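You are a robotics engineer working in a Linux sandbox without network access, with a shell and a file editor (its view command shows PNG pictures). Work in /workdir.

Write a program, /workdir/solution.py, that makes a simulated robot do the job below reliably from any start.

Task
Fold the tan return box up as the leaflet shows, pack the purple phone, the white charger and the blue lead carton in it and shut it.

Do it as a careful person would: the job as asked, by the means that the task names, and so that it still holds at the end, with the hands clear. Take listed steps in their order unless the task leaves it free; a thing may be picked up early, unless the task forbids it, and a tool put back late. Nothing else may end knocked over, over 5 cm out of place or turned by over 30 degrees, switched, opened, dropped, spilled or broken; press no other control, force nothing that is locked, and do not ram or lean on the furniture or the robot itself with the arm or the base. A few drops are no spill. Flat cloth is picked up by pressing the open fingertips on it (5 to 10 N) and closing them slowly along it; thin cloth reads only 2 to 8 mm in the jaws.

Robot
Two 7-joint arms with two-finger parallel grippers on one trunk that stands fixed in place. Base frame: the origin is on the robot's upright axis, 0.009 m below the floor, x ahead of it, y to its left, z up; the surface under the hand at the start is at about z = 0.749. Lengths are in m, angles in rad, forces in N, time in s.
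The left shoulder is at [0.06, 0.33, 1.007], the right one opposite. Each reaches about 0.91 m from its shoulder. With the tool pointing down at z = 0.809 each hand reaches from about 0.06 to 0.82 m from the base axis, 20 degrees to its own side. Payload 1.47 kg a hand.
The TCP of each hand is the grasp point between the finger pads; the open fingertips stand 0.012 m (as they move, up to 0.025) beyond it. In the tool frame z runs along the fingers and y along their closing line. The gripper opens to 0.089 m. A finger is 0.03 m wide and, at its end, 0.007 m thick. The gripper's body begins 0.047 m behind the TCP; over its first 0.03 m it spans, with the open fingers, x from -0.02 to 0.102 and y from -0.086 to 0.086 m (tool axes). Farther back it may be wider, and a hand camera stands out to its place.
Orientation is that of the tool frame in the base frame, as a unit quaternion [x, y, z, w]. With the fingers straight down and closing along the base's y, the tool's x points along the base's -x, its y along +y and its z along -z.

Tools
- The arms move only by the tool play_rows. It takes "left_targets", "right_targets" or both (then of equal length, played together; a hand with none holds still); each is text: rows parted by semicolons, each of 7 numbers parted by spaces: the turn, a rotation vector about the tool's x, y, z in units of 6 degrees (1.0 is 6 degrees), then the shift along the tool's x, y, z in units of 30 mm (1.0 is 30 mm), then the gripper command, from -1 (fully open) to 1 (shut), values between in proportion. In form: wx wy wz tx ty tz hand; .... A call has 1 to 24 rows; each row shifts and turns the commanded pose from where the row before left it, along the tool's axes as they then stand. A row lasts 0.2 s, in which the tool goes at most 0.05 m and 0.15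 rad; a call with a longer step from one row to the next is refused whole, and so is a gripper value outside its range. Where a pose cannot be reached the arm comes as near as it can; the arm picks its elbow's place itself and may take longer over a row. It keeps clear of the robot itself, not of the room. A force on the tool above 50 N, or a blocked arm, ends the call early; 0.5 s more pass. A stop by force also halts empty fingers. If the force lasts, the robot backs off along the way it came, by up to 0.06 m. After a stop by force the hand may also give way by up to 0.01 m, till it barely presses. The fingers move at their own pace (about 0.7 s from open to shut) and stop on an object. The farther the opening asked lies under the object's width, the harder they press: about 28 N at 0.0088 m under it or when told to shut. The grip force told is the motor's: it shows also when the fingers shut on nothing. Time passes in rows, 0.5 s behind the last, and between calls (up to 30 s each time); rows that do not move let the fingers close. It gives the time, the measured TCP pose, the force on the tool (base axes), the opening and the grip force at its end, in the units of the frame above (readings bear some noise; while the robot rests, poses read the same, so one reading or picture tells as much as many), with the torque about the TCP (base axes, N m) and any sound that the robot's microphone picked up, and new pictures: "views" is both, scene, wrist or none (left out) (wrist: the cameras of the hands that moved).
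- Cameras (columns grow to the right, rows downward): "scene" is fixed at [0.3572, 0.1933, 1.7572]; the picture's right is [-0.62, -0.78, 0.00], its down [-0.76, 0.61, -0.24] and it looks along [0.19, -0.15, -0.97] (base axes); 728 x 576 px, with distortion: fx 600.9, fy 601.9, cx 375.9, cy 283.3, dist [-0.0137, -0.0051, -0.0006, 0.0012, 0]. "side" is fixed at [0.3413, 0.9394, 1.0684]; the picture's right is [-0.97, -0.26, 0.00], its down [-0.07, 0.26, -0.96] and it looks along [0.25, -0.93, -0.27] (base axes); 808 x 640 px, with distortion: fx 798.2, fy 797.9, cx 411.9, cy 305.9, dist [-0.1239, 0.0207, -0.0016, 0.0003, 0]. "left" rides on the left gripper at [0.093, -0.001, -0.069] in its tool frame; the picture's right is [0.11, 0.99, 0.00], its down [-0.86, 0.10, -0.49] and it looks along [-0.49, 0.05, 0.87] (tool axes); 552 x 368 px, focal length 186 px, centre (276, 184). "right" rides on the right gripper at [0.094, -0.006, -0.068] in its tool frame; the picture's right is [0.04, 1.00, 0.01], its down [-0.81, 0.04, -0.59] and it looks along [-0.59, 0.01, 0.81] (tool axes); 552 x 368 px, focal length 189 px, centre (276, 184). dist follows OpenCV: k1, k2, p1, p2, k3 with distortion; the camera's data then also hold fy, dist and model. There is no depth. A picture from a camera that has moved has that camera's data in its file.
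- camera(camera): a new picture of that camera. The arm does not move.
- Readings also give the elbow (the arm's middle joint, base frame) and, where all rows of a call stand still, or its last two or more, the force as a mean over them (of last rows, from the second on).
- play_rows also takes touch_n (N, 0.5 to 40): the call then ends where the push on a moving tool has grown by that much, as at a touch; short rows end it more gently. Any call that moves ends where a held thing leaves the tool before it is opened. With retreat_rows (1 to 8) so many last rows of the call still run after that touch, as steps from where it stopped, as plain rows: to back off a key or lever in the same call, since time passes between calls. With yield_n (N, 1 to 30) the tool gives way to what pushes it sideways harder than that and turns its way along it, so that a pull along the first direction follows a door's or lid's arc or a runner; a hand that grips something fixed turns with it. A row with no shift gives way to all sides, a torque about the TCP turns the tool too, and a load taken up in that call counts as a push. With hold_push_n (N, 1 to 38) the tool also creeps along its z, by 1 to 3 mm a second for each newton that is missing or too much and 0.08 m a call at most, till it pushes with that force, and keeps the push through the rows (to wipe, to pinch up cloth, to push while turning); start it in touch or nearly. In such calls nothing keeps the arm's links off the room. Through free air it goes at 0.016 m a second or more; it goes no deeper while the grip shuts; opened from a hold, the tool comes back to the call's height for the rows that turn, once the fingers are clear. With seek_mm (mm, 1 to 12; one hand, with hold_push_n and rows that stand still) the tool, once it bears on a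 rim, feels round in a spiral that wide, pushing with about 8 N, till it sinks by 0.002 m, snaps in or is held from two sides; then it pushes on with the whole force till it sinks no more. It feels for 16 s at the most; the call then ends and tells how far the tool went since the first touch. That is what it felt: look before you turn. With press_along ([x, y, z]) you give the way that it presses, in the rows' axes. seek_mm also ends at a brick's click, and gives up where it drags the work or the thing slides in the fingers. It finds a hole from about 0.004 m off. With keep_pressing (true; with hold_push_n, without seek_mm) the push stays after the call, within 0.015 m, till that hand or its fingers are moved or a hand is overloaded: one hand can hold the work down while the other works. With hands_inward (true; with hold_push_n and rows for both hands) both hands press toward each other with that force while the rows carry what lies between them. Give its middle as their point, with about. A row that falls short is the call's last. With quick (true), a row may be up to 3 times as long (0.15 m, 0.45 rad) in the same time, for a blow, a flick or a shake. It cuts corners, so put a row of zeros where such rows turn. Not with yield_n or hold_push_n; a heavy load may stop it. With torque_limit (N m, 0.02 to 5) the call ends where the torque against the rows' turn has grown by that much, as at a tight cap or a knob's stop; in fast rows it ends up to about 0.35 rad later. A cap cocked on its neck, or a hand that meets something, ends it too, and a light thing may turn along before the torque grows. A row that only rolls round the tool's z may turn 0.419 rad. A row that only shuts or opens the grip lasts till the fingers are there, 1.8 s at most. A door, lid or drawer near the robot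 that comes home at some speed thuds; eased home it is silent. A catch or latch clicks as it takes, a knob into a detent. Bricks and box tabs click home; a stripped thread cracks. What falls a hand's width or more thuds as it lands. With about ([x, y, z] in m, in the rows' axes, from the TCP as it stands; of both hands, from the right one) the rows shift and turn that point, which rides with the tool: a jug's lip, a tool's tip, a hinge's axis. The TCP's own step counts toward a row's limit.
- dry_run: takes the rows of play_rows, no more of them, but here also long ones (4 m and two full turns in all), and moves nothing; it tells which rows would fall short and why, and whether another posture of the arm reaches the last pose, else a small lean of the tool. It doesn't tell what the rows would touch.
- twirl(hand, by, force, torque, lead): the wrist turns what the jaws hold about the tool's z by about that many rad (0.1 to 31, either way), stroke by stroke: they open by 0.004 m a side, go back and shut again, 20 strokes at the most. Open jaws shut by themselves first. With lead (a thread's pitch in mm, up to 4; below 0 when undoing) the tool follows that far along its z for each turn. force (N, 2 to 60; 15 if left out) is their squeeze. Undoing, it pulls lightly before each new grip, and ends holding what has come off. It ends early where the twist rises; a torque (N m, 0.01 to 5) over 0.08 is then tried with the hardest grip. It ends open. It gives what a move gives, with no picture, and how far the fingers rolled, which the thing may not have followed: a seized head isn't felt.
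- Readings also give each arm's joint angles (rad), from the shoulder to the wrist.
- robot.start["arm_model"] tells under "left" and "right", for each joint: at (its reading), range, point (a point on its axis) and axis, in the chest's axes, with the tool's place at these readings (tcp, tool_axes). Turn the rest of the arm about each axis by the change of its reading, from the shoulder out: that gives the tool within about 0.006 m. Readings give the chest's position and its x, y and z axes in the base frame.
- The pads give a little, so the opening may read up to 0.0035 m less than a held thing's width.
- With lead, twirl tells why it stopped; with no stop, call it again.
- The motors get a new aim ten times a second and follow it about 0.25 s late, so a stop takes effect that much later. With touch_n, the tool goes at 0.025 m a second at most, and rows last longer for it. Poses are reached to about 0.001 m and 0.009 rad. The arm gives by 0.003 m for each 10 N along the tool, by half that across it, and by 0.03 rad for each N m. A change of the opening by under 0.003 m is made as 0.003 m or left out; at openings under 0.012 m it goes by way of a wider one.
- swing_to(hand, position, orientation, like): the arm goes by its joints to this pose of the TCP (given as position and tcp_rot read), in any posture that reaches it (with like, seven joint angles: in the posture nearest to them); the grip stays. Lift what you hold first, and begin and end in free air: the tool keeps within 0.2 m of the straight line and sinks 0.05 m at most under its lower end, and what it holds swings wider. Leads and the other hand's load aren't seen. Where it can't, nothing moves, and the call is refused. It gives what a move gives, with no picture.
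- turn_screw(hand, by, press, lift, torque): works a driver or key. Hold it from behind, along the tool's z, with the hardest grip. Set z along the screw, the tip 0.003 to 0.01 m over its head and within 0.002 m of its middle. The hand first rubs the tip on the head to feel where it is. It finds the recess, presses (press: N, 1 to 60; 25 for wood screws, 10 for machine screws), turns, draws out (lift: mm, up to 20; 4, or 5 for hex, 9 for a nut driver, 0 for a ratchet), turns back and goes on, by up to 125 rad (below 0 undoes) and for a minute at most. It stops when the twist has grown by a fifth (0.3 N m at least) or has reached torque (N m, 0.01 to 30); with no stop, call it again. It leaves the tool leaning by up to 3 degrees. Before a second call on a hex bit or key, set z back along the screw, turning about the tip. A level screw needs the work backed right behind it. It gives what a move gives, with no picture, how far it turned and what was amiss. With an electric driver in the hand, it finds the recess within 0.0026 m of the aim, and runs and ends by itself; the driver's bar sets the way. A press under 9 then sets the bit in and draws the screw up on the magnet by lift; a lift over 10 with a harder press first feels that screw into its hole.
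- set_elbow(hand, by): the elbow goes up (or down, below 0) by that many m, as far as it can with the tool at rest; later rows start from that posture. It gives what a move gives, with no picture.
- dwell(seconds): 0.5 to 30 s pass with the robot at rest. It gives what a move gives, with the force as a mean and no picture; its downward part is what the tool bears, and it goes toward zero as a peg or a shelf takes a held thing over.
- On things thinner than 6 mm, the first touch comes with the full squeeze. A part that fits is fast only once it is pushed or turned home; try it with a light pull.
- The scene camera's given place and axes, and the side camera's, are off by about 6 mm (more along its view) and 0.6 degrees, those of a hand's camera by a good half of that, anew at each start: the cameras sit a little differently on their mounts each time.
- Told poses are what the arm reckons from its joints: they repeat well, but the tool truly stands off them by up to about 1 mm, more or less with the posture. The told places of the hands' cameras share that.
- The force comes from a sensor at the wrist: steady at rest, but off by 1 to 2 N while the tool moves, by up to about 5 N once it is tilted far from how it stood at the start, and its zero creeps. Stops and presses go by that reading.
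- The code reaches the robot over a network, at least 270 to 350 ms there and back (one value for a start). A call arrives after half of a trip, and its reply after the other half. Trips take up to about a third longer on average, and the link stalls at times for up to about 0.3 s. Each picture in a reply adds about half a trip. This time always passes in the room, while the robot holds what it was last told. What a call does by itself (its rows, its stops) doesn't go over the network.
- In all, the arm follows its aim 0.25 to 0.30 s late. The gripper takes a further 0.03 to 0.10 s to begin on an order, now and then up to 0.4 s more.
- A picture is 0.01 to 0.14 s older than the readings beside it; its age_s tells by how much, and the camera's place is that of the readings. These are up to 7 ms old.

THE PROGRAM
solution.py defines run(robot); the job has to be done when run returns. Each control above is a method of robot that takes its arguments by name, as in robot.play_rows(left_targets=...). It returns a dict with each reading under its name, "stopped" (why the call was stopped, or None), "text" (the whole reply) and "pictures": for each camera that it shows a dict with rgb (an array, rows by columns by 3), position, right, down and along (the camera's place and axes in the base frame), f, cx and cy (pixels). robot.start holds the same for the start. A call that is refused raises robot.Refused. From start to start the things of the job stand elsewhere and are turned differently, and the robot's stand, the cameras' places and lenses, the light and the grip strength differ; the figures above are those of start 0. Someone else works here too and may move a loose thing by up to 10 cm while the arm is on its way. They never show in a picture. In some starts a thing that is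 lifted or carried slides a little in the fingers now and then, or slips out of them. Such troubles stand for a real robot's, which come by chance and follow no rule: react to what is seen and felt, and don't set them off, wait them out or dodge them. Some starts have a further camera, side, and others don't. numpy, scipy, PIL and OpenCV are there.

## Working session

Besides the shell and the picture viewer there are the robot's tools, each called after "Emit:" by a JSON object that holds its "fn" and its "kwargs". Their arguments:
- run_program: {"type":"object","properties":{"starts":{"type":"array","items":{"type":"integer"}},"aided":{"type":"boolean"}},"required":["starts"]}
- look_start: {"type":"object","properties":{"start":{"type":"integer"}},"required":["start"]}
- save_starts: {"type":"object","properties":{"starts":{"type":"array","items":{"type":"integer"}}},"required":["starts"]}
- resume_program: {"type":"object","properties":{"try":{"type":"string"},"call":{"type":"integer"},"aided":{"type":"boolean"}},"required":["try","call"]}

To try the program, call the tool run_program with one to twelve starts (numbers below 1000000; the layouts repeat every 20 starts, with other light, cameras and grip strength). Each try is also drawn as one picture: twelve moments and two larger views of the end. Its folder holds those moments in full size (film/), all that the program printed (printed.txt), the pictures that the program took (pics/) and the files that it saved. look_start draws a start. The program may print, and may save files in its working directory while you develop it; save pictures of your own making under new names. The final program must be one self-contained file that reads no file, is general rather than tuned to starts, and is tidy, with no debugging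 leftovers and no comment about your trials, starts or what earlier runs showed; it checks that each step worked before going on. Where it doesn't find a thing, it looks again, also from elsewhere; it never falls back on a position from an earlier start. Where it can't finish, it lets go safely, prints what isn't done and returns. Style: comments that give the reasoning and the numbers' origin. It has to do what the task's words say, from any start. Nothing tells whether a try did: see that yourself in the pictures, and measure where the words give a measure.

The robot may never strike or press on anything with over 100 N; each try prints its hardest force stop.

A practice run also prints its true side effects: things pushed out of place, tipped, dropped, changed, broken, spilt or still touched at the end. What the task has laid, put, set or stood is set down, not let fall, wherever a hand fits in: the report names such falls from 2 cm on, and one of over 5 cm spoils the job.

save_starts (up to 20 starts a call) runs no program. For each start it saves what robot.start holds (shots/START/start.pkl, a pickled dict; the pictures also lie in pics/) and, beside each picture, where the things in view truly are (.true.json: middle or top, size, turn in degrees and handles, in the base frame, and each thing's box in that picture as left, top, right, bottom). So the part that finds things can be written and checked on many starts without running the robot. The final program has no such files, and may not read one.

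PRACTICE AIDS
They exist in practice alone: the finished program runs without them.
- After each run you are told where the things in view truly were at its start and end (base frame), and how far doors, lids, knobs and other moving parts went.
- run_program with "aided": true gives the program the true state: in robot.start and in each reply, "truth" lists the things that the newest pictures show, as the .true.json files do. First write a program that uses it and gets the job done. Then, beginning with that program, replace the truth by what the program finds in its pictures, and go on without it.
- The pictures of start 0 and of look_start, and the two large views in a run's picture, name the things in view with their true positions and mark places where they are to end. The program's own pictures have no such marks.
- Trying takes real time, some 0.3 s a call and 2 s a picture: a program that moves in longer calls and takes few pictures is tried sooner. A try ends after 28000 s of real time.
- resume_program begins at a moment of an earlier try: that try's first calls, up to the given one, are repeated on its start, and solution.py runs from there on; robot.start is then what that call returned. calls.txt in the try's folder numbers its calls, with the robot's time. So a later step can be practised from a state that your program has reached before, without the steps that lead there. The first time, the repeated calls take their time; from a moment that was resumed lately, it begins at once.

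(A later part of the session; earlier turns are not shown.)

```bash
cd /workdir && cat src/2_vision.py src/3_things.py
```

```text
# ---------------------------------------------------------------- seeing the box

def ramp(x, zero, one):
    return np.clip((x - zero) / (one - zero), 0, 1)


def colour_cast(rgb):
    """The camera's tint: table, walls and robot are grey and fill most of a picture."""
    pixels = cv2.blur(rgb, (5, 5))[::3, ::3].reshape(-1, 3).astype(float)
    pixels = pixels[(pixels.min(1) > 45) & (pixels.max(1) < 248)]
    tints = np.log(pixels[:, [0, 2]] / pixels[:, [1]])
    tints = tints[tints[:, 0] - tints[:, 1] < np.percentile(tints[:, 0] - tints[:, 1], 20) + .2]
    mode = tints[np.argmin(norm(tints - np.median(tints, 0)))]
    for radius in (.15, .1, .06, .06):
        mode = tints[norm(tints - mode) < radius].mean(0)
    return np.exp([mode[0], 0, mode[1]]).astype(np.float32)


class View:
    """A picture with its camera's geometry and the tint taken out."""

    def __init__(self, picture, cast, mount=np.zeros(6), blockers=()):
        self.rgb, self.blockers = picture['rgb'].astype(np.float32) / cast, list(blockers)
        self.focus = vec(picture['f'], picture.get('fy', picture['f']))
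        self.centre = vec(picture['cx'], picture['cy'])
        self.dist = vec(*picture.get('dist', np.zeros(5)))
        self.told_eye = 1000 * vec(*picture['position'])
        self.told_axes = np.array([picture[k] for k in ('right', 'down', 'along')], float).T
        self.remount(mount)
        red, green, blue = cv2.split(cv2.GaussianBlur(self.rgb, (0, 0), .7) + 4)
        self.grey = (red + green + blue) / 3
        self.warm, self.yellow = np.log(red / green), np.log(green / blue)
        # Against grey, the card's (warm, yellow) is about (0.15, 0.24), the board's
        # (0.7, 0.08); the floor is brown too, but far darker.
        along, across = .53 * self.warm + .85 * self.yellow, .85 * self.warm - .53 * self.yellow
        self.white = np.percentile(self.grey, 80)
        self.lit = ramp(self.grey / self.white, .22, .32)
        self.tan = ramp(along, .06, .24) * ramp(abs(across) - .15 * along, .14, .06) * self.lit
        self.red = ramp(self.warm, .3, .5) * ramp(abs(self.yellow - .08), .4, .25) * ramp(across, .15, .3)

    def remount(self, mount):
        """Correct the told camera by a shift and a turn in its own axes."""
        self.eye = self.told_eye + self.told_axes @ mount[:3]
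        self.axes = self.told_axes @ turn(mount[3:])

    def distort(self, x, y):
        k1, k2, p1, p2, k3 = self.dist
        r = np.minimum(x * x + y * y, 2)
        gain = 1 + r * (k1 + r * (k2 + r * k3))
        return np.stack([x * gain + 2 * p1 * x * y + p2 * (r + 2 * x * x),
                         y * gain + 2 * p2 * x * y + p1 * (r + 2 * y * y)], -1)

    def project(self, points):
        local = (points - self.eye) @ self.axes
        depth = np.maximum(local[..., 2], 1)
        return self.centre + self.focus * self.distort(local[..., 0] / depth, local[..., 1] / depth)

    def rays(self, pixels):
        wanted = (pixels - self.centre) / self.focus
        flat = wanted.copy()
        for _ in range(4):
            flat += wanted - self.distort(flat[..., 0], flat[..., 1])
        rays = np.concatenate([flat, np.ones_like(flat[..., :1])], -1) @ self.axes.T
        return rays / norm(rays)[..., None]

    def shows(self, pixels, margin=0):
        return ((pixels >= margin) & (pixels <= vec(*self.grey.shape[::-1]) - 1 - margin)).all(-1)

    def rim(self, contour):
        """A contour's pixels and its outward normals in the picture."""
        pixels = self.project(contour[:, 0])
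        normals = (self.project(contour[:, 0] + contour[:, 1]) - pixels)[:, ::-1] * (1, -1)
        side = np.sign(((self.project(contour[:, 0] + contour[:, 2]) - pixels) * normals).sum(1))
        return pixels, normals * (side / np.maximum(norm(normals), 1e-9))[:, None]


def sample(image, pixels):
    """The image at a 2-D array of pixel places; 0 outside."""
    pixels = np.clip(pixels, -9, 9999).astype(np.float32)
    return cv2.remap(image.astype(np.float32), pixels[..., 0], pixels[..., 1], cv2.INTER_LINEAR)


def across(image, pixels, normals, steps):
    """Profiles of the image along the normals."""
    return sample(image, pixels[:, None] + steps[..., None] * normals[:, None])


def plane(us, vs, z=0.):
    return np.stack(np.broadcast_arrays(us[:, None], vs[None, :], z), -1).astype(float)


def sharpen(view, pixels, normals):
    """Move edge points to the middle of the colour step that lies within 2 pixels."""
    steps = np.arange(-2.25, 2.3, .5)
    for _ in range(2):
        weight = (np.diff(across(view.rgb, pixels, normals, steps), axis=1) ** 2).sum(2) + 1e-6
        pixels = pixels + normals * (weight @ (steps[1:] - .25) / weight.sum(1))[:, None]
    return pixels


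def covered(view, prisms, rays):
    return np.any([np.isfinite(prism.depth(view.eye, rays)) for prism in prisms], 0)


class Match:
    """Points of the box's outline, paired with the card's edge as sought `reach` mm round them."""

    def __init__(self, view, frame, angles, reach):
        prisms = box_prisms(frame, angles)
        contours = [prism.contour(view.eye, 4) for prism in prisms.values()]
        contour, panel = np.concatenate(contours), np.repeat(range(len(PANELS)), [len(c) for c in contours])
        pixels, normals = view.rim(contour)
        probes = view.rays(pixels[:, None] + vec(1, 4)[:, None] * normals[:, None])
        # Where the black fingers or the other hand cover the card, no edge is expected.
        expected = (view.shows(pixels, 6) & ~covered(view, [*prisms.values(), *view.blockers], probes).any(1)
                    & (across(view.lit, pixels, normals, vec(-3)[None])[:, 0] > .5))
        span = np.clip(reach * view.focus[0] / abs((contour[:, :1] - view.eye) @ view.axes[:, 2]), 2.5, 30)
        steps = np.arange(-33., 34)
        drop = cv2.filter2D(across(view.tan, pixels, normals, steps), -1, vec(1, 1, 1, 0, -1, -1, -1)[None] / 3)
        drop *= (abs(steps) <= span) * (1 - .25 * abs(steps) / span)
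        edge = sharpen(view, pixels + steps[drop.argmax(1), None] * normals, normals)
        found = expected & (drop.max(1) > .4) & view.shows(edge, 5)
        self.view, self.expected, self.panel = view, expected.sum(), panel[found]
        self.edge, self.normals = edge[found], normals[found]
        axes, shifts = self.placings(place_panels(frame, angles))
        self.flat = np.einsum('nij,ni->nj', axes, contour[found, 0] - shifts)

    def placings(self, placed):
        return [np.array(part)[self.panel] for part in zip(*placed.values())]

    def misfit(self, placed):
        """In pixels, with the panels placed so."""
        axes, shifts = self.placings(placed)
        points = np.einsum('nij,nj->ni', axes, self.flat) + shifts
        return ((self.view.project(points) - self.edge) * self.normals).sum(1)


def fit_box(views, frame, angles, loose=(), reach=12, free_z=False):
    """Fit the box's place and its bent creases to its outline; None where the outline
    doesn't bear them out.  Creases not in `loose` are known to about a degree."""
    stiffness = np.r_[[.02] * 4, [.12 if name in loose else .7 for name in angles]]
    state = np.zeros(len(stiffness))

    def box(state):
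        return frame.moved(*state[:4] * (1, 1, free_z, 1)), dict(zip(angles, state[4:] + list(angles.values())))

    def errors(state, matches):
        placed = place_panels(*box(state))
        return np.concatenate([match.misfit(placed) for match in matches] + [stiffness * state])

    for span in (reach, reach / 2, 3, 3):
        matches = [Match(view, *box(state), span) for view in views]
        state = least_squares(errors, state, loss='cauchy', f_scale=max(.7, span / 4), max_nfev=12, args=(matches,)).x
    rest = errors(state, matches)
    good = abs(rest) < (3 if free_z else 1.5)
    # Edges that all run one way would agree with a box that has slid along them.
    slopes = np.array([errors(state + step, matches) - rest for step in np.eye(len(state))[[0, 1, 3]]])[:, good]
    doubt = np.sqrt(np.diag(np.linalg.inv(slopes @ slopes.T + 1e-6 * np.eye(3))))
    if good.sum() < max(30, .45 * sum(match.expected for match in matches)) or doubt.max() > .8:
        return None
    return box(state)


def likeliest(views, frame, choices):
    """Of several sets of angles, the one whose shape covers most card and least else.
    Where the views can't tell them apart, the first wins."""
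    scores = 6 * np.eye(len(choices))[0]
    for view in views:
        pixels = plane(*[np.arange(0, count, 3) for count in view.grey.shape[::-1]])[..., :2]
        rays, covers = view.rays(pixels), {}
        evidence = sample(view.tan - view.lit / 2, pixels) * ~covered(view, view.blockers, rays)
        for k, angles in enumerate(choices):
            prisms = {prism.low.tobytes(): prism for prism in box_prisms(frame, angles).values()}
            covers.update({key: covered(view, [prisms[key]], rays) for key in prisms.keys() - covers.keys()})
            scores[k] += evidence[np.any([covers[key] for key in prisms], 0)].sum()
    return choices[scores.argmax()]


def search_box(views, frame, angles, reach):
    """Seek the box within `reach` of the frame, turned any way, by its tan shape."""
    cell, half = 5, 340
    steps = np.arange(-half, half + 1, cell)
    wide = np.arange(-half - reach, half + reach + 1, cell)
    prisms, pairs = box_prisms(frame, angles).values(), []
    for view in views:
        shape = covered(view, prisms, frame.to_base(plane(steps, steps)) - view.eye).astype(np.float32)
        pixels = view.project(frame.to_base(plane(wide, wide)))
        pairs.append((sample(view.tan - .3 * view.lit, pixels), 2 * shape - cv2.dilate(shape, np.ones((13, 13)))))
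    best = -np.inf, frame
    for yaw in range(-180, 180, 3):
        spin = cv2.getRotationMatrix2D((half / cell, half / cell), yaw, 1)
        score = sum(cv2.matchTemplate(seen, cv2.warpAffine(shape, spin, shape.shape), cv2.TM_CCORR)
                    for seen, shape in pairs)
        if score.max() > best[0]:
            u, v = cell * vec(*np.unravel_index(score.argmax(), score.shape)) - reach
            best = score.max(), frame.moved(u, v, 0, yaw)
    return best[1]


def calibrate(views, frame):
    """Find how both hand cameras truly sit, from views of the flat blank.

    The told mounts are off by about 4 mm and 0.35 degrees, more than the folds
    allow.  The blank's size and the table's felt height fix a camera's height
    and tilt, views from far apart its turn, and views with the hand turned
    round its shift.
    """
    spread = np.tile(vec(4, 4, 4, .35, .35, .35), 2)
    state = np.zeros(15)

    def apply(state):
        for hand, mount in zip(HANDS, state[3:].reshape(2, 6)):
            for view in views[hand]:
                view.remount(mount)
        return frame.moved(*state[:2], 0, state[2])

    def errors(state, matches):
        placed = place_panels(apply(state), {})
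        return np.concatenate([match.misfit(placed) for match in matches] + [state[3:] / spread])

    for span in (14, 7, 3, 3):
        matches = [Match(view, apply(state), {}, span) for view in views[LEFT] + views[RIGHT]]
        state = least_squares(errors, state, loss='soft_l1', f_scale=span / 8, args=(matches,)).x
    if (abs(errors(state, matches)) < 1.2).sum() < .5 * sum(match.expected for match in matches):
        raise Trouble("the hand cameras' views of the blank don't agree")
    return dict(zip(HANDS, state[3:].reshape(2, 6))), apply(state)


def find_table_edge(views, box):
    """A frame on the table's near edge, x into the table: the line before the
    box along which the dark floor meets the light top."""
    xs, ys = np.arange(-400., 0, 3), np.arange(-250., 300, 10)
    best = 0, None
    for yaw in np.arange(-30, 30.1, .5):
        frame = Frame(*box.origin, yaw)
        rises = []
        for view in views:
            pixels = view.project(frame.to_base(plane(xs, ys)))
            light, shown = np.log(sample(view.grey, pixels) + 1), view.shows(pixels, 1)
            rises.append(np.clip(light[4:] - light[:-4], 0, 1) * (shown[4:] & shown[:-4]))
        score = (np.max(rises, 0) + .2 * np.mean(rises, 0)).mean(1)
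        if score.max() > best[0]:
            best = score.max(), frame.moved(xs[score.argmax() + 2])
    return best[1] if best[0] > .35 else None


def find_board(views, box):
    """The corners of the red board: the largest red patch near the box's front."""
    steps = np.arange(-500., 500, 4)
    points = box.to_base((0, -250, 0)) + plane(steps, steps, BOARD_HEIGHT)
    red = np.max([sample(view.red, view.project(points)) for view in views], 0) > .5
    red = cv2.morphologyEx(red.astype(np.uint8), cv2.MORPH_OPEN, np.ones((3, 3)))
    count, labels, stats, _ = cv2.connectedComponentsWithStats(cv2.dilate(red, np.ones((7, 7))))
    if count < 2:
        return None
    patch = points[(labels == 1 + stats[1:, 4].argmax()) & (red > 0)]
    outline = cv2.minAreaRect(patch[:, :2].astype(np.float32))
    # The board measures about 170 by 240; much less is only a part of it.
    if min(outline[1]) < 130 or max(outline[1]) < 195:
        return None
    return np.c_[cv2.boxPoints(outline), np.full(4, patch[0, 2])]


# ---------------------------------------------------------------- seeing the three things

# Usual length, width and thickness; each thing may be some percent larger or smaller as a whole.
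SIZES = {'phone': (124, 58, 8.5), 'charger': (44, 36.5, 22), 'carton': (82, 46.5, 18)}
EDGE_RADII = {'phone': 4, 'charger': 4, 'carton': 1}
COMPASS = np.array([heading(angle)[:2] for angle in range(0, 360, 10)]).T


class Thing:
    """A block whose measure number `up` is the one nearest to upright.  Its axes
    run along its length, width and height as it lies."""

    def __init__(self, name, up, middle, axes, scale=1.):
        self.name, self.up, self.middle, self.axes, self.scale = name, up, middle, axes, scale
        self.size = self.length, self.width, self.height = scale * np.r_[np.delete(SIZES[name], up), SIZES[name][up]]

    def corners(self, inset=0):
        return self.middle + vec(*itertools.product((-1, 1), repeat=3)) * (self.size / 2 - inset) @ self.axes.T

    def prism(self):
        return Prism(rectangle(self.length, self.width)[:, :2], self.height, self.axes,
                     self.middle - self.height / 2 * self.axes[:, 2])

    def misfit(self, view, extents):
        """How far its image reaches beyond a patch's extents in the directions of the compass."""
        radius = EDGE_RADII[self.name]
        corners = self.corners(radius)
        rounding = radius * view.focus[0] / np.maximum((corners - view.eye) @ view.axes[:, 2], 1)
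        excess = view.project(corners) @ COMPASS + rounding[:, None] - extents
        whole, top = excess.max(0), excess[1::2].max(0) - .5
        # The charger's shaded sides may be lost against the table.
        return np.where(abs(top) + .7 < abs(whole), top, whole) if self.name == 'charger' else whole


def filled(view, pixels):
    mask = np.zeros(view.grey.shape, np.uint8)
    return cv2.fillConvexPoly(mask, cv2.convexHull(np.clip(pixels, -9999, 9999).round().astype(np.int32)), 1)


def morph(mask, operation, size):
    return cv2.morphologyEx(mask.astype(np.uint8), operation, cv2.getStructuringElement(cv2.MORPH_ELLIPSE, (size, size)))


def thing_mask(view, name, grounds):
    """The pixels that may be the thing; `grounds` holds the corners of the board and of the box."""
    board, box = [morph(filled(view, view.project(ground)), cv2.MORPH_ERODE, 7) for ground in grounds]
    if name == 'phone':
        # Its back is purple and its screen black, save for glare, which shows as grey in the tan box.
        purple = (view.yellow < -.33) & (view.warm > .08) & (view.rgb[..., 2] > .14 * view.white)
        screen = ((view.grey < .15 * view.white) & (view.red < .5)) | (box & (view.yellow < .08))
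        mask = purple | morph(screen, cv2.MORPH_OPEN, 7)
    elif name == 'carton':
        mask = (view.warm + view.yellow < -.25) & (view.warm < -.03) & (view.rgb[..., 2] > .14 * view.white)
    else:
        # White shows by its colour only before the board and the box.
        # On the plain table, which is as white, it shows by its rims, which are lighter than its shadow.
        white = (abs(view.warm - .03) < .1) & (abs(view.yellow) < .09) & (view.lit > 0)
        inner = morph(white, cv2.MORPH_ERODE, 5).astype(np.float32)
        around = cv2.GaussianBlur(view.grey * inner, (0, 0), 3) / (cv2.GaussianBlur(inner, (0, 0), 3) + 1e-6)
        rims = morph(inner * cv2.GaussianBlur(view.grey, (0, 0), .5) > 1.035 * around, cv2.MORPH_CLOSE, 3)
        _, labels, stats, _ = cv2.connectedComponentsWithStats(rims)
        rims &= stats[labels, 4] > 20
        mask = morph((board | box) & white, cv2.MORPH_OPEN, 5) | rims
        mask = morph(morph(mask, cv2.MORPH_CLOSE, 21), cv2.MORPH_OPEN, 7)
    return cv2.medianBlur(mask.astype(np.uint8), 3)


def patch_extents(view, mask, thing):
    """The extents of the largest patch round the line of sight to a thing, or None."""
    pixels = np.c_[columns, rows]
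    labels = cv2.connectedComponents(cv2.dilate(mask, None))[1][rows, columns]
    near = norm(np.cross(view.rays(pixels), thing.middle - view.eye)) < thing.size.max() / 2
    if near.sum() < 30:
        return None
    return (pixels[labels == np.bincount(labels[near]).argmax()] @ COMPASS).max(0) + 1.3


def fit_thing(views, masks, name, spot):
    """The block near a spot that best explains the patches, or None where none does.

    Glare and things in front take bites out of a patch, so extents that
    disagree count for little.  A level block is preferred to a tilted one.
    """
    guesses = [Thing(name, up, spot, turn(yaw * Z)) for yaw in (0, 45, 90, 135) for up in range(3)
               if SIZES[name][up] < 60]
    seen = [(view, patch_extents(view, mask, guesses[0])) for view, mask in zip(views, masks)]
    seen = [pair for pair in seen if pair[1] is not None]
    if len(seen) < 2:
        return None

    def changed(guess, change):
        return Thing(name, guess.up, spot + change[:3], turn(change[3:6]) @ guess.axes, 1 + change[6] / 100)

    def errors(change, guess, tilt_weight):
        thing = changed(guess, change)
        return np.concatenate([thing.misfit(*pair) for pair in seen]
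                              + [tilt_weight * thing.axes[:2, 2], change[6:] / 4])

    fits = []
    for guess in guesses:
        rough = least_squares(errors, np.zeros(7), loss='soft_l1', max_nfev=15, args=(guess, 20))
        fits.append((least_squares(errors, rough.x, loss='cauchy', max_nfev=15, args=(guess, 60)), guess))
    fit, guess = min(fits, key=lambda pair: pair[0].cost)
    thing = changed(guess, fit.x)
    return thing if np.mean(abs(fit.fun) < 2) > .6 and abs(thing.scale - 1) < .17 else None


def find_thing(views, name, grounds, points):
    """Seek a thing at those of the points where the views agree on its colour."""
    masks = [thing_mask(view, name, grounds) for view in views]
    votes = sum(np.sqrt(cv2.blur(sample(mask, view.project(points)), (9, 9)).clip(0)) for view, mask in zip(views, masks))
    for _ in range(4):
        spot = points[np.unravel_index(votes.argmax(), votes.shape)]
        thing = fit_thing(views, masks, name, spot)
        if thing and abs(thing.corners()[:, 2].min() - spot[2]) < 28:
            return thing
        votes[norm(points - spot) < 50] = 0
    return None
```

```bash
cd /workdir && cat src/6_pack.py; cat src/9_dev.py src/e1.py src/e7.py; cat mk
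```

```text
# ---------------------------------------------------------------- packing and shutting

# Heights of a carried thing's underside.  It goes low, so that a slip is a short fall,
# and higher only across the 41 mm walls, in case it has slid in the fingers.
CARRY_HEIGHT, CROSSING_HEIGHT = 46, 60

# Where and how the fingertips take a thing, its width between them and their gap before they
# close; the hand's axes once it lies along the box, and the fingertips' place from its underside.
Grasp = namedtuple('Grasp', 'thing point axes width gap packing shift')


def spot_for(thing):
    """The phone lies along the front wall, the charger and the carton side by side along the back
    wall, with room for the fingers.  What stands on edge is set down before its spot."""
    length, width, _ = thing.scale * vec(*SIZES[thing.name])
    spot = {'phone': vec(0, width / 2 - 52, 0), 'charger': vec(46, 52 - width / 2, 0),
            'carton': vec(length / 2 - 74, 61 - width / 2, 0)}[thing.name]
    return spot - (thing.up != 2) * (thing.height + thing.width) / 2 * Y


class Packer(Folder):
    """Packs the folded box, shuts it, and sees the whole job through."""

    def __init__(self, robot):
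        super().__init__(robot)
        self.last_seen, self.picks = {}, dict.fromkeys(SIZES, 0)
        self.bumps = []
        self.carried = None

    def grounds(self):
        floor = rectangle(188, 146)
        return [self.board, self.arms.frame.to_base(np.r_[floor, floor + 40 * Z])]

    def fixtures(self):
        """The table, the board and the box."""
        frame = self.arms.frame
        return [Prism(rectangle(3000, 3000)[:, :2], 50, np.eye(3), frame.origin - 50 * Z),
                Prism(self.board[:, :2], BOARD_HEIGHT, np.eye(3), frame.origin * Z),
                *box_prisms(frame, self.angles).values()]

    def grounded(self, thing):
        """Pictures tell heights only to some mm, so what nearly lies flat on the ground is put there."""
        drop = min(prism.depth(thing.middle + 9 * Z, -Z) for prism in self.fixtures()) - 9 - thing.height / 2
        if abs(drop) > 6 or thing.axes[2, 2] < cos(5):
            return thing
        return Thing(thing.name, thing.up, thing.middle - drop * Z, turn(azimuth(thing.axes[:, 0]) * Z), thing.scale)

    def find(self, name):
        """Look for a thing where it was last, over the board, on the way to the box and
        in the box.  Gives the thing and the others that are seen with it."""
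        frame = self.arms.frame
        self.board[:, 2] = frame.origin[2] + BOARD_HEIGHT
        spots = list(np.linspace(self.board.mean(0), frame.origin, 3))
        if name in self.last_seen:
            spots.insert(0, self.last_seen[name])
        centred = False
        while spots:
            spot, views = spots.pop(0), []
            for camera in (80, -10, -100):
                self.hover(RIGHT, *frame.from_base(spot)[:2], camera, OPEN, 125)
                views.append(self.view(RIGHT))
            x, y, _ = self.edge.from_base(spot)
            points = self.edge.to_base(plane(np.arange(max(x - 200, 0), x + 200, 4), np.arange(y - 220, y + 220, 4)))
            points[..., 2] = frame.origin[2] + 18
            things = {key: thing for key in SIZES if (thing := find_thing(views, key, self.grounds(), points))}
            self.last_seen.update({key: thing.middle for key, thing in things.items()})
            if name in things:
                if centred or norm((things[name].middle - spot)[:2]) < 65:
                    return self.grounded(things.pop(name)), things.values()
                centred = True
                spots.insert(0, things[name].middle)
        raise Trouble(f"the {name} wasn't found")

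    def plan_grasp(self, thing, others):
        """Of the grasps that the hand can reach and that fit between the things round
        about, the one that is squarest, most central and deepest."""
        arms, frame = self.arms, self.arms.frame
        obstacles = self.fixtures() + [other.prism() for other in others] + self.bumps
        self.bumps = []
        lying, spot = frame.axes.T @ thing.axes, spot_for(thing)
        top = frame.from_base(thing.middle) + thing.height / 2 * lying[:, 2]
        wanted = np.clip(thing.height - 5, 12, 15)
        # Far off, the wrist has to lean.  A pitch keeps the pads flat on the thing, so it costs less than a roll.
        options = vec(*itertools.product((0, 90), (0, 180), range(-16, 17, 4), (0, 4, 8, 14, 22, 32), (1, -1),
                                         (0, .15, -.15, .3, -.3), (0, 12)))
        costs, best = abs(options) @ (.4, 0, 2.5, 1, 0, 80, 1), (np.inf, None)
        for k in np.argsort(costs):
            if costs[k] > best[0]:
                break
            quarter, flip, roll, pitch, pitch_sign, off_centre, tighter = options[k]
            length, width = thing.size[:2][::-1 if quarter else 1]
            square, pitched, gap = lying @ tool(quarter + flip), turn(pitch_sign * pitch * Y), width + 20 - tighter
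            axes = square @ turn(roll * X) @ pitched
            camera, lean = arms.split(RIGHT, axes)
            if gap > 86 or abs(camera - 5) > 130 or norm(lean) > 40:
                continue
            entry = top + off_centre * length * square[:, 0]
            eyes = frame.to_base(entry + (underside(width, gap) - 80 * Z) @ axes.T)
            free = min(prism.depth(eyes, frame.axes @ axes[:, 2]).min() for prism in obstacles) - 80
            slant = width / 2 * sin(abs(roll))
            depth = min(wanted + slant, free + 1)
            cost = costs[k] + .02 * abs(camera) + 4 * (wanted + slant - depth)
            if depth - slant > 4 and cost < best[0]:
                packing = tool(-quarter) @ pitched
                shift = thing.height * Z + off_centre * length * heading(-quarter) + depth * packing[:, 2]
                ways = Way(entry + depth * axes[:, 2], axes, width), Way(spot + shift, packing, width)
                if all(arms.slack(RIGHT, way) > 10 for way in ways):
                    best = cost, Grasp(thing, ways[0].point, axes, width, gap, packing, shift)
        if not best[1]:
            raise Trouble(f"the fingers can't get at the {thing.name}")
        return best[1]

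    def holds(self, width):
        return abs(self.arms.gap(RIGHT) - width) < max(4, .15 * width) and self.arms.grip_force(RIGHT) > 3

    def pick(self, grasp):
        arms, thing = self.arms, grasp.thing

        def astride(back, step=30, gap=grasp.gap):
            return Way(grasp.point - back * grasp.axes[:, 2], grasp.axes, grasp.width, step=step, squeeze=grasp.width - gap)

        arms.move(RIGHT, astride(75, gap=OPEN))
        arms.settle(RIGHT)
        view = self.view(RIGHT)
        extents = patch_extents(view, thing_mask(view, thing.name, self.grounds()), thing)
        if extents is None or np.median(abs(thing.misfit(view, extents))) > 5:
            raise Trouble(f"the {thing.name} isn't where it was")
        arms.move(RIGHT, *[astride(60)] * 3)
        if arms.move(RIGHT, astride(0, 5), touch_n=5) and norm(arms.tip(RIGHT) - grasp.point) > 7:
            tips = [arms.frame.to_base(arms.tip(RIGHT, side * (grasp.gap + PAD) / 2 * Y)) for side in (1, -1)]
            self.bumps = [Prism(rectangle(24, 24)[:, :2], 50, np.eye(3), tip - 50 * Z) for tip in tips]
            raise Trouble(f'a finger met something beside the {thing.name}')
        # The carton is soft and gets about 10 N; the others get the full grip.
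        arms.set_grip(RIGHT, grasp.width - 2 if thing.name == 'carton' else max(grasp.width - 11, 0))
        for _ in range(2):
            if arms.grip_force(RIGHT) < 6:
                arms.set_grip(RIGHT, arms.opening[RIGHT] - 3.1)
        if not self.holds(grasp.width):
            raise Trouble(f'the fingers missed the {thing.name}')
        short = (grasp.point - arms.tip(RIGHT)) @ grasp.axes[:, 2]
        self.carried = grasp._replace(width=arms.gap(RIGHT), shift=grasp.shift - short * grasp.packing[:, 2])
        lift = max(CARRY_HEIGHT - arms.frame.from_base(thing.corners())[:, 2].min(), 10)
        arms.move(RIGHT, arms.here(RIGHT, lift * (Z - grasp.axes[:, 2] * (1, 1, 0)), step=15), carrying=True)

    def carrying(self, point, step):
        """The waypoint that has the middle of the carried thing's underside at a point."""
        grasp = self.carried
        return Way(point + grasp.shift, grasp.packing, grasp.width, step=step,
                   squeeze=grasp.width - self.arms.opening[RIGHT])

    def check_hold(self):
        if not self.holds(self.carried.width):
            raise Trouble(f'the {self.carried.thing.name} slipped out')

    def lower(self, spot):
        """Carry the thing over a spot, lower it till it bears, and give the height of its underside."""
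        arms = self.arms
        arms.move(RIGHT, self.carrying(spot + CROSSING_HEIGHT * Z, 30), self.carrying(spot + CARRY_HEIGHT * Z, 15),
                  carrying=True)
        self.look()
        self.check_hold()
        arms.move(RIGHT, *[self.carrying(spot + z * Z, step) for z, step in ((CARRY_HEIGHT, 5), (8, 5), (-4, 2))],
                  touch_n=3.5, carrying=True)
        self.check_hold()
        return arms.tip(RIGHT)[2] - self.carried.shift[2]

    def lay_over(self, thing, spot):
        """Lay a thing that stands on edge flat: the front finger tips it, and its upper
        edge rides down on the pad of the other."""
        foot = spot + (0, thing.width / 2, CARD)

        def pad(angle, depth, play):
            gap = thing.width + play
            return Way(foot + thing.height * vec(0, cos(angle), sin(angle)) - depth * Z,
                       tool(0, min(90 - angle, 6), 90), gap, (0, -gap / 2, 0), 5)

        self.arms.move(RIGHT, *[pad(*stage) for stage in ((90, 14, 8), (80, 13, 10), (68, 12, 12), (55, 11, 14),
                                                          (42, 10, 16), (30, 8, 18), (20, 7, 20), (12, 5, 22))])
        self.arms.move(RIGHT, self.arms.here(RIGHT, 9 * Y, step=3))

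    def put(self):
        arms, grasp = self.arms, self.carried
        spot = spot_for(grasp.thing)
        start = (arms.tip(RIGHT) - grasp.shift) * (1, 1, 0)
        if norm(start) > 200:
            arms.move(RIGHT, self.carrying(start * 190 / norm(start) + CARRY_HEIGHT * Z, 30), carrying=True)
        arms.move(RIGHT, arms.here(RIGHT, (CROSSING_HEIGHT + grasp.shift[2] - arms.tip(RIGHT)[2]) * Z), carrying=True)
        self.check_hold()
        if self.lower(spot) > 20 and self.lower(spot := spot * .8) > 20:
            raise Trouble(f"the {grasp.thing.name} doesn't go down into the box")
        self.carried, self.last_seen[grasp.thing.name] = None, arms.frame.origin
        arms.set_grip(RIGHT, grasp.width + 7)
        if grasp.thing.up != 2:
            self.lay_over(grasp.thing, spot)
        arms.move(RIGHT, arms.here(RIGHT, 50 * Z, step=15))

    def lies_well(self, thing):
        """Flat, under the lid's height, and clear of where the wings and the flap go in.
        A thing that isn't at its own spot is moved there, unless that has failed twice."""
        corners = self.arms.frame.from_base(thing.corners())
        at_spot = (abs(corners - spot_for(thing)) - thing.size / 2)[:, :2].max() < 18
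        front = -70 if thing.height < 11 else -63       # the flap ends 10 over the bottom
        return (((corners > (-89, front, -9)) & (corners < (89, 75, 38))).all()
                and (at_spot or self.picks[thing.name] > 2))

    def pack(self, name):
        self.let_go()
        self.arms.move(LEFT, Way((0, 330, 200), tool(0), OPEN))
        for _ in range(4):
            if not self.carried:
                thing, others = self.find(name)
                if norm(thing.middle - self.arms.frame.origin) < 170:
                    self.look()
                if self.lies_well(thing):
                    return
                self.picks[name] += 1
                self.pick(self.plan_grasp(thing, others))
            self.put()
        raise Trouble(f"the {name} doesn't lie well in the box")

    def shut(self):
        """The left hand brings the lid over and backs the box; the right hand tucks the flap in."""
        arms, gap = self.arms, 80

        def push_lid(wall, slope, out, lean, up_finger=0, off=(0, 0, 0), step=15):
            return Way(lid_point(wall, slope, out) + off, tool(0, lean, 90), gap, (0, gap / 2 + PAD, -up_finger), step)

        def straddle(slope, back=0, force=0, gap=gap, step=5):
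            """One fingertip on the lid, the other halfway up behind the back wall."""
            behind = vec(0, 75.5 + back, 20)
            point = min((lid_point(90, slope, out) for out in np.arange(40, 100, .2)),
                        key=lambda p: abs(norm(p - behind) - gap))
            return Way(point, tool(0, np.degrees(np.arcsin((point[2] - 20) / gap)), 90), gap, (0, gap / 2, 0), step,
                       -force * Z)

        def poke(v, z, force=0, lean=3, step=5):
            return Way((0, v, z), tool(-90, lean, -90), 0, (-HALF_FINGER, 0, 0), step, force * Y)

        self.hold(RIGHT, -71, lean=30, z=41, camera=-90, force=18)
        arms.move(LEFT, Way((0, 330, 190), tool(0), gap), push_lid(25, 25, 138, 20, 7, (0, 20, 110), 40),
                  push_lid(25, 25, 138, 35, 7, (0, 20, 0), 30), push_lid(25, 25, 138, 35, 7))
        arms.move(LEFT, push_lid(40, 40, 138, 35, 7), push_lid(55, 55, 138, 35, 7), push_lid(70, 74, 125, 35),
                  push_lid(88, 98, 115, 35))
        arms.move(LEFT, push_lid(90, 115, 100, 30), push_lid(90, 130, 88, 25), push_lid(90, 142, 81, 22))
        self.holding = None
        arms.move(RIGHT, *[arms.here(RIGHT, up * Z, step=6, relaxed=True) for up in (0, 10)],
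                  poke(-110, 58, lean=30, step=30))
        arms.move(LEFT, push_lid(90, 152, 76, 28), straddle(162, back=3))
        # The free box creeps forward under the lid's push; set it back against the finger behind it.
        arms.move(RIGHT, poke(-95, 30, lean=25, step=20), poke(-72.5, 30, 3, 25))
        arms.frame = arms.frame.moved(v=3)
        arms.move(RIGHT, poke(-100, 32, lean=25, step=20), poke(-100, 60, step=20), poke(-85, 60), poke(-76.4, 50.6, 4))
        arms.move(RIGHT, poke(-67.5, 45.8, 4), poke(-62, 44.4, 4))
        for slope, v in ((168, -62.5), (172, -64), (175, -65)):
            arms.move_both({LEFT: [straddle(slope, force=8, step=2)], RIGHT: [poke(v, 43, 3)]})
        arms.move(RIGHT, poke(-75, 44), poke(-100, 50, step=15), poke(-100, 70, step=20), poke(-45, 70, step=30))
        arms.move(RIGHT, poke(-45, 50), poke(-45, 41, step=2), poke(-45, 39, step=2))
        arms.move(LEFT, straddle(170, back=8, gap=88))
        arms.move(LEFT, arms.here(LEFT, (0, 20, 80)), self.aside(LEFT))
        arms.wait(5)
        arms.move(RIGHT, poke(-45, 80))
        arms.wait(5)
        # Left to itself, the lid has to stay level with the front wall's top, which is 41 high.
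        touched = arms.move(RIGHT, poke(-45, 36, step=3), touch_n=2.5)
        height = arms.tip(RIGHT, -HALF_FINGER * X)[2]
        arms.move(RIGHT, poke(-45, 60), poke(-130, 120, step=30))
        self.angles.update({'back wall': 88, 'lid': 92, 'flap': 90})
        self.look()
        if not touched or height > 46 or self.angles['back wall'] + self.angles['lid'] < 165:
            raise Trouble("the lid doesn't stay shut")

    # ------------------------------------------------------------ the whole job

    def withdraw(self):
        """Let go of the card and lift both hands clear; a carried thing stays in the hand."""
        arms, self.holding = self.arms, None
        if self.carried and not self.holds(self.carried.width):
            self.last_seen[self.carried.thing.name], self.carried = arms.pose(RIGHT)[0], None
        hands = [LEFT] if self.carried else HANDS
        arms.move_both({hand: [arms.here(hand, opening=arms.gap(hand) + 10 * (1 < arms.gap(hand) < 75),
                                         step=6, relaxed=True)] * 3 for hand in hands})
        arms.move_both({hand: [arms.here(hand, max(130 - arms.tip(hand)[2], 0) * (Z - .15 * X), step=20)]
                        for hand in hands})
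        if self.carried:
            above = (arms.tip(RIGHT) - self.carried.shift) * (1, 1, 0)
            arms.move(RIGHT, *[self.carrying(point + CROSSING_HEIGHT * Z, 20) for point in (above, -130 * Y)],
                      carrying=True)
        if self.place:
            for hand in hands:
                # Rows can't undo an elbow that has gone past straight, which is at 0.18 rad.
                if arms.reading[hand + '_joint angles'][3] < .25:
                    arms.swing(hand, self.aside(hand))
            arms.move_both({hand: [self.aside(hand)] for hand in hands})

    def give_up(self):
        """Set a carried thing down where it is, and get the hands clear."""
        arms, grasp, self.carried = self.arms, self.carried, None
        with suppress(Trouble):
            if grasp:
                height = arms.tip(RIGHT)[2] - grasp.shift[2]
                arms.move(RIGHT, arms.here(RIGHT, -height * Z, step=4), touch_n=3.5)
        with suppress(Trouble):
            self.withdraw()

    def recover(self):
        """Get the hands clear, find the box again, and bring it back if it has left its place."""
        arms = self.arms
        self.withdraw()
        if self.place:
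            self.relocate()
            if norm(arms.frame.to_base(rectangle(188, 400)) - self.place.to_base(rectangle(188, 400))).max() > 40:
                if self.angles.get('back wall', 0) < 5:
                    self.slide()

    def attempt(self, words, step):
        for attempt in range(5):
            try:
                if attempt:
                    self.recover()
                step()
                return True
            except Trouble as trouble:
                print(f'Trying to {words}: {trouble}.')
        return False

    def work(self):
        steps = {'find the box': self.survey, 'slide the box within reach': self.slide,
                 'measure the table and the cameras': self.calibrate,
                 **{f'fold the {side} side up': partial(self.fold_side, side) for side in SIDES},
                 **{f'fold the {end} ears in': partial(self.fold_ears, end) for end in ('back', 'front')},
                 'right the sides': self.right_sides, 'fold and lock the front': self.fold_front,
                 'bring the box nearer': self.bring_nearer, 'raise the back wall': self.raise_back,
                 **{f"fold the lid's {side} wing": partial(self.fold_wing, side) for side in SIDES},
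                 "fold the lid's flap": self.fold_flap,
                 **{f'pack the {name}': partial(self.pack, name) for name in SIZES}, 'shut the box': self.shut}
        for index, (words, step) in enumerate(steps.items()):
            if not self.attempt(words, step):
                self.give_up()
                print('Not done:', '; '.join(list(steps)[index:]) + '.')
                return
        print('The box is folded, packed and shut.')


def run(robot):
    Packer(robot).work()
# ======================================================== dev
import pickle, sys, time, io
np.set_printoptions(precision=1,suppress=True,linewidth=200)
class Spy:
    def __init__(s,robot):
        s.r=robot; s.Refused=robot.Refused; s.T={}; s.k=0; s.n=BASE; s.pics=[]; s.f=open('trace.txt','w'); s.start=dict(robot.start); s.take(robot.start); s.job=None
    def take(s,o):
        s.k+=1
        for t in o.get('truth',[]) or []: s.T[t['name'].replace('tan return box ','').replace('tan return ','').replace('lid wing','wing').replace('lid flap','flap')]=dict(t,k=s.k)
    def where(s):
        f=sys._getframe(); o=[]
        while f:
            if f.f_code.co_name not in('where','call','play','move','move_both','run','w','line','<lambda>','set_grip','view','<listcomp>','attempt','logged','work') and f.f_code.co_filename==Spy.where.__code__.co_filename: o.append(f.f_code.co_name)
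            f=f.f_back
        return '<'.join(o[:3])
    def __getattr__(s,name):
        def w(**kw):
            o=getattr(s.r,name)(**kw); s.n+=1; s.take(o); j=s.job
            if j is None: return o
            if name=='camera':
                c=kw['camera']; p=dict(o['pictures'][c]); p['rgb']=cv2.imencode('.png',p['rgb'])[1]; a=j.arms
                pickle.dump(dict(n=s.n,cam=c,pic=p,T=dict(s.T),k=s.k,where=s.where(),frame=(*a.frame.origin,a.frame.yaw),angles=dict(j.angles),doubts=j.doubts,mounts=j.mounts,cast=j.casts[c],poses={h:(*a.pose(h),a.gap(h)) for h in HANDS},board=j.board),open('views.pkl','ab'))
            else: j.arms.reading=o; s.line(name,o,kw)
            return o
        return w
    def line(s,name,o,kw):
        a=s.job.arms; ab=lambda n:''.join(w[0] for w in n.split()).upper() if n!='lid' else 'LID'; f=lambda v:','.join('%.1f'%x for x in v)
        extra=[l for l in o['text'].split('\n') if not re.match(r'(time_s|left_|right_|chest|(left|right) joints allow|stops so far)',l)]
        b=s.T.get('box')
        print(f'[{s.n}] {o["time_s"]:.0f}s {s.where()}',*[f'{h[0].upper() if h+"_targets" in kw else h[0]}:{f(a.tip(h))} F{f(a.force(h))} g{a.gap(h):.1f}/{a.grip_force(h):.0f}' for h in HANDS],'|',
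          ' '.join(f'{ab(n)}={t["now"]:.0f}' for n,t in sorted(s.T.items()) if 'now' in t and t['k']==s.k and abs(t['now']-s.__dict__.setdefault('last',{}).get(n,0))>1.5),'| box '+f(a.frame.from_base(vec(*b['centre'])*1000)[:2])+' %.0f'%(b['yaw']-a.frame.yaw) if b and b['k']==s.k else '',*[e[:150] for e in extra],file=s.f,flush=True)
        for n,t in s.T.items():
            if 'now' in t and t['k']==s.k and abs(t['now']-s.last.get(n,0))>1.5: s.last[n]=t['now']
        pickle.dump((s.n,{k:v for k,v in o.items() if k not in('pictures','text')}),open('log.pkl','ab'))
def true_frame(T,z,k=None):
    b=T['box']; P=[(0,0)]; Q=[b['centre'][:2]]
    for n,q in (('back wall',(0,74.1)),('front wall',(0,-74.1)),('left side',(-94,0)),('right side',(94,0)),('lid',(0,112.1)),('flap',(0,249.9))):
        if n in T and T[n]['k']>=b['k']-1 and abs(T[n]['pivot'][2]-b['centre'][2])<.002: P.append(q); Q.append(T[n]['pivot'][:2])
    P=np.array(P)@[1,1j]; Q=np.array(Q)@[1000,1000j]; y=b['yaw']
    if len(P)>1: y+=np.clip(wrap(np.degrees(np.angle(((Q-Q.mean())*np.conj(P-P.mean())).sum()))-y),-.5,.5)
    c=Q.mean()-P.mean()*np.exp(1j*np.radians(y)); return Frame(c.real,c.imag,z,y)
class Pk(pickle.Pickler):
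    def persistent_id(s,o): return o.__name__ if o is Frame or o is Thing or o is Way or o is Grasp or o is Prism else None
class Un(pickle.Unpickler):
    def persistent_load(s,n): return globals()[n]
def pack_state(j):
    b=io.BytesIO(); Pk(b).dump(({k:v for k,v in j.__dict__.items() if k not in('robot','arms')},{k:v for k,v in j.arms.__dict__.items() if k not in('robot','reading')})); return b.getvalue()
def dev_job(robot,cls):
    spy=Spy(robot)
    if STATE:
        d,a=Un(io.BytesIO(STATE)).load(); spy.start=dict(spy.dwell(seconds=.5),pictures={},arm_model=None); j=cls(spy)
        j.__dict__.update(d); j.arms.__dict__.update(a)
    else: j=cls(spy)
    if STATE and j.edge is None: j.edge=j.place.moved(-110)
    spy.job=j; return spy,j
def mark(spy,j,name):
    pickle.dump((name,spy.n,pack_state(j)),open('states.pkl','ab')); print('=====',name,file=spy.f)
AB=lambda n:''.join(w[0] for w in n.split()).upper() if n!='lid' else 'LID'
class Watched(Packer):
    def look(s,*a,**k):
        try: super().look(*a,**k)
        finally:
            T=s.robot.T; f=s.arms.frame; t=true_frame(T,f.origin[2]) if 'box' in T else f
            print('   look',*(['err',t.from_base(f.origin)[:2],'%.2f'%(f.yaw-t.yaw)] if 'box' in T else [f.origin,'%.1f'%f.yaw]),*['%s=%.0f(%s)'%(AB(n),s.angles.get(n,0),T.get(n,{}).get('now','')) for c in s.doubts for n in c[0]],file=s.robot.f,flush=True)
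    def find(s,name):
        t,o=super().find(name); T=[x for n,x in s.robot.T.items() if name in n]
        print('   found',name,s.arms.frame.from_base(t.middle),'yaw %.0f tilt %.0f'%(azimuth(t.axes[:,0])-s.arms.frame.yaw,np.degrees(np.arccos(min(1,t.axes[2,2])))),t.size,*[f"err{t.middle-1000*vec(*x['centre'])} {sorted(round(1000*q) for q in x['size'])}" for x in T],file=s.robot.f,flush=True); return t,o
    def plan_grasp(s,*a):
        t0=time.process_time(); g=super().plan_grasp(*a); c,l=s.arms.split(RIGHT,g.axes)
        print('   grasp',g.point,'cam %.0f'%c,l[:2],'w %.1f gap %.1f'%(g.width,g.gap),g.shift,'%.1fs'%(time.process_time()-t0),file=s.robot.f,flush=True); return g
    def attempt(s,words,step):
        global FROM
        if FROM and FROM not in words: return True
        FROM=None; mark(s.robot,s,words)
        if UPTO and UPTO in words: raise SystemExit
        def logged():
            try: step()
            except Trouble as t:
                print('!!!!! TROUBLE',t,file=s.robot.f,flush=True); print('  at call',s.robot.n); raise
        return super().attempt(words,logged)
UPTO=None
def run(robot):
    spy,j=dev_job(robot,Watched)
    try: j.work()
    except SystemExit: pass
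    print('time',j.arms.reading['time_s'],'calls',spy.n)
_att=Packer.attempt
def att(self,words,step):
    for k in range(4):
        try:
            if k: self.recover()
            step(); return True
        except Trouble as t: print(f'Trying to {words}: {t}.')
    return False
Packer.attempt=att
def att(self,words,step):
    try: step(); return True
    except Trouble as t: print(f'Trying to {words}: {t}.'); return 'wing' in words
Packer.attempt=att
UPTO='pack the phone'
#!/usr/bin/env python3
"mk [driver|final] [run stage]"
import sys,glob,pickle
a=sys.argv; src=''.join(open(f).read() for f in sorted(glob.glob('/workdir/src/[1-8]_*.py')))
if a[1]!='final':
    st,base,frm=None,0,None
    if len(a)>2:
        d=glob.glob('/workdir/runs/%03d_start%s/'%(int(a[2].split('.')[0]),(a[2].split('.')+['*'])[1]))[0]; f=open(d+'states.pkl','rb'); frm=a[3]
        while st is None:
            name,n,s=pickle.load(f)
            if frm in name: st,base=s,n
        print('resume',d.split('/')[-2],'call',base)
    src+=f'\nSTATE={st!r}\nBASE={base}\nFROM={(a[4] if len(a)>4 else frm)!r}\n'+open('/workdir/src/9_dev.py').read()+open(f'/workdir/src/{a[1]}.py').read()
open('/workdir/solution.py','w').write(src); compile(src,'solution.py','exec')
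```

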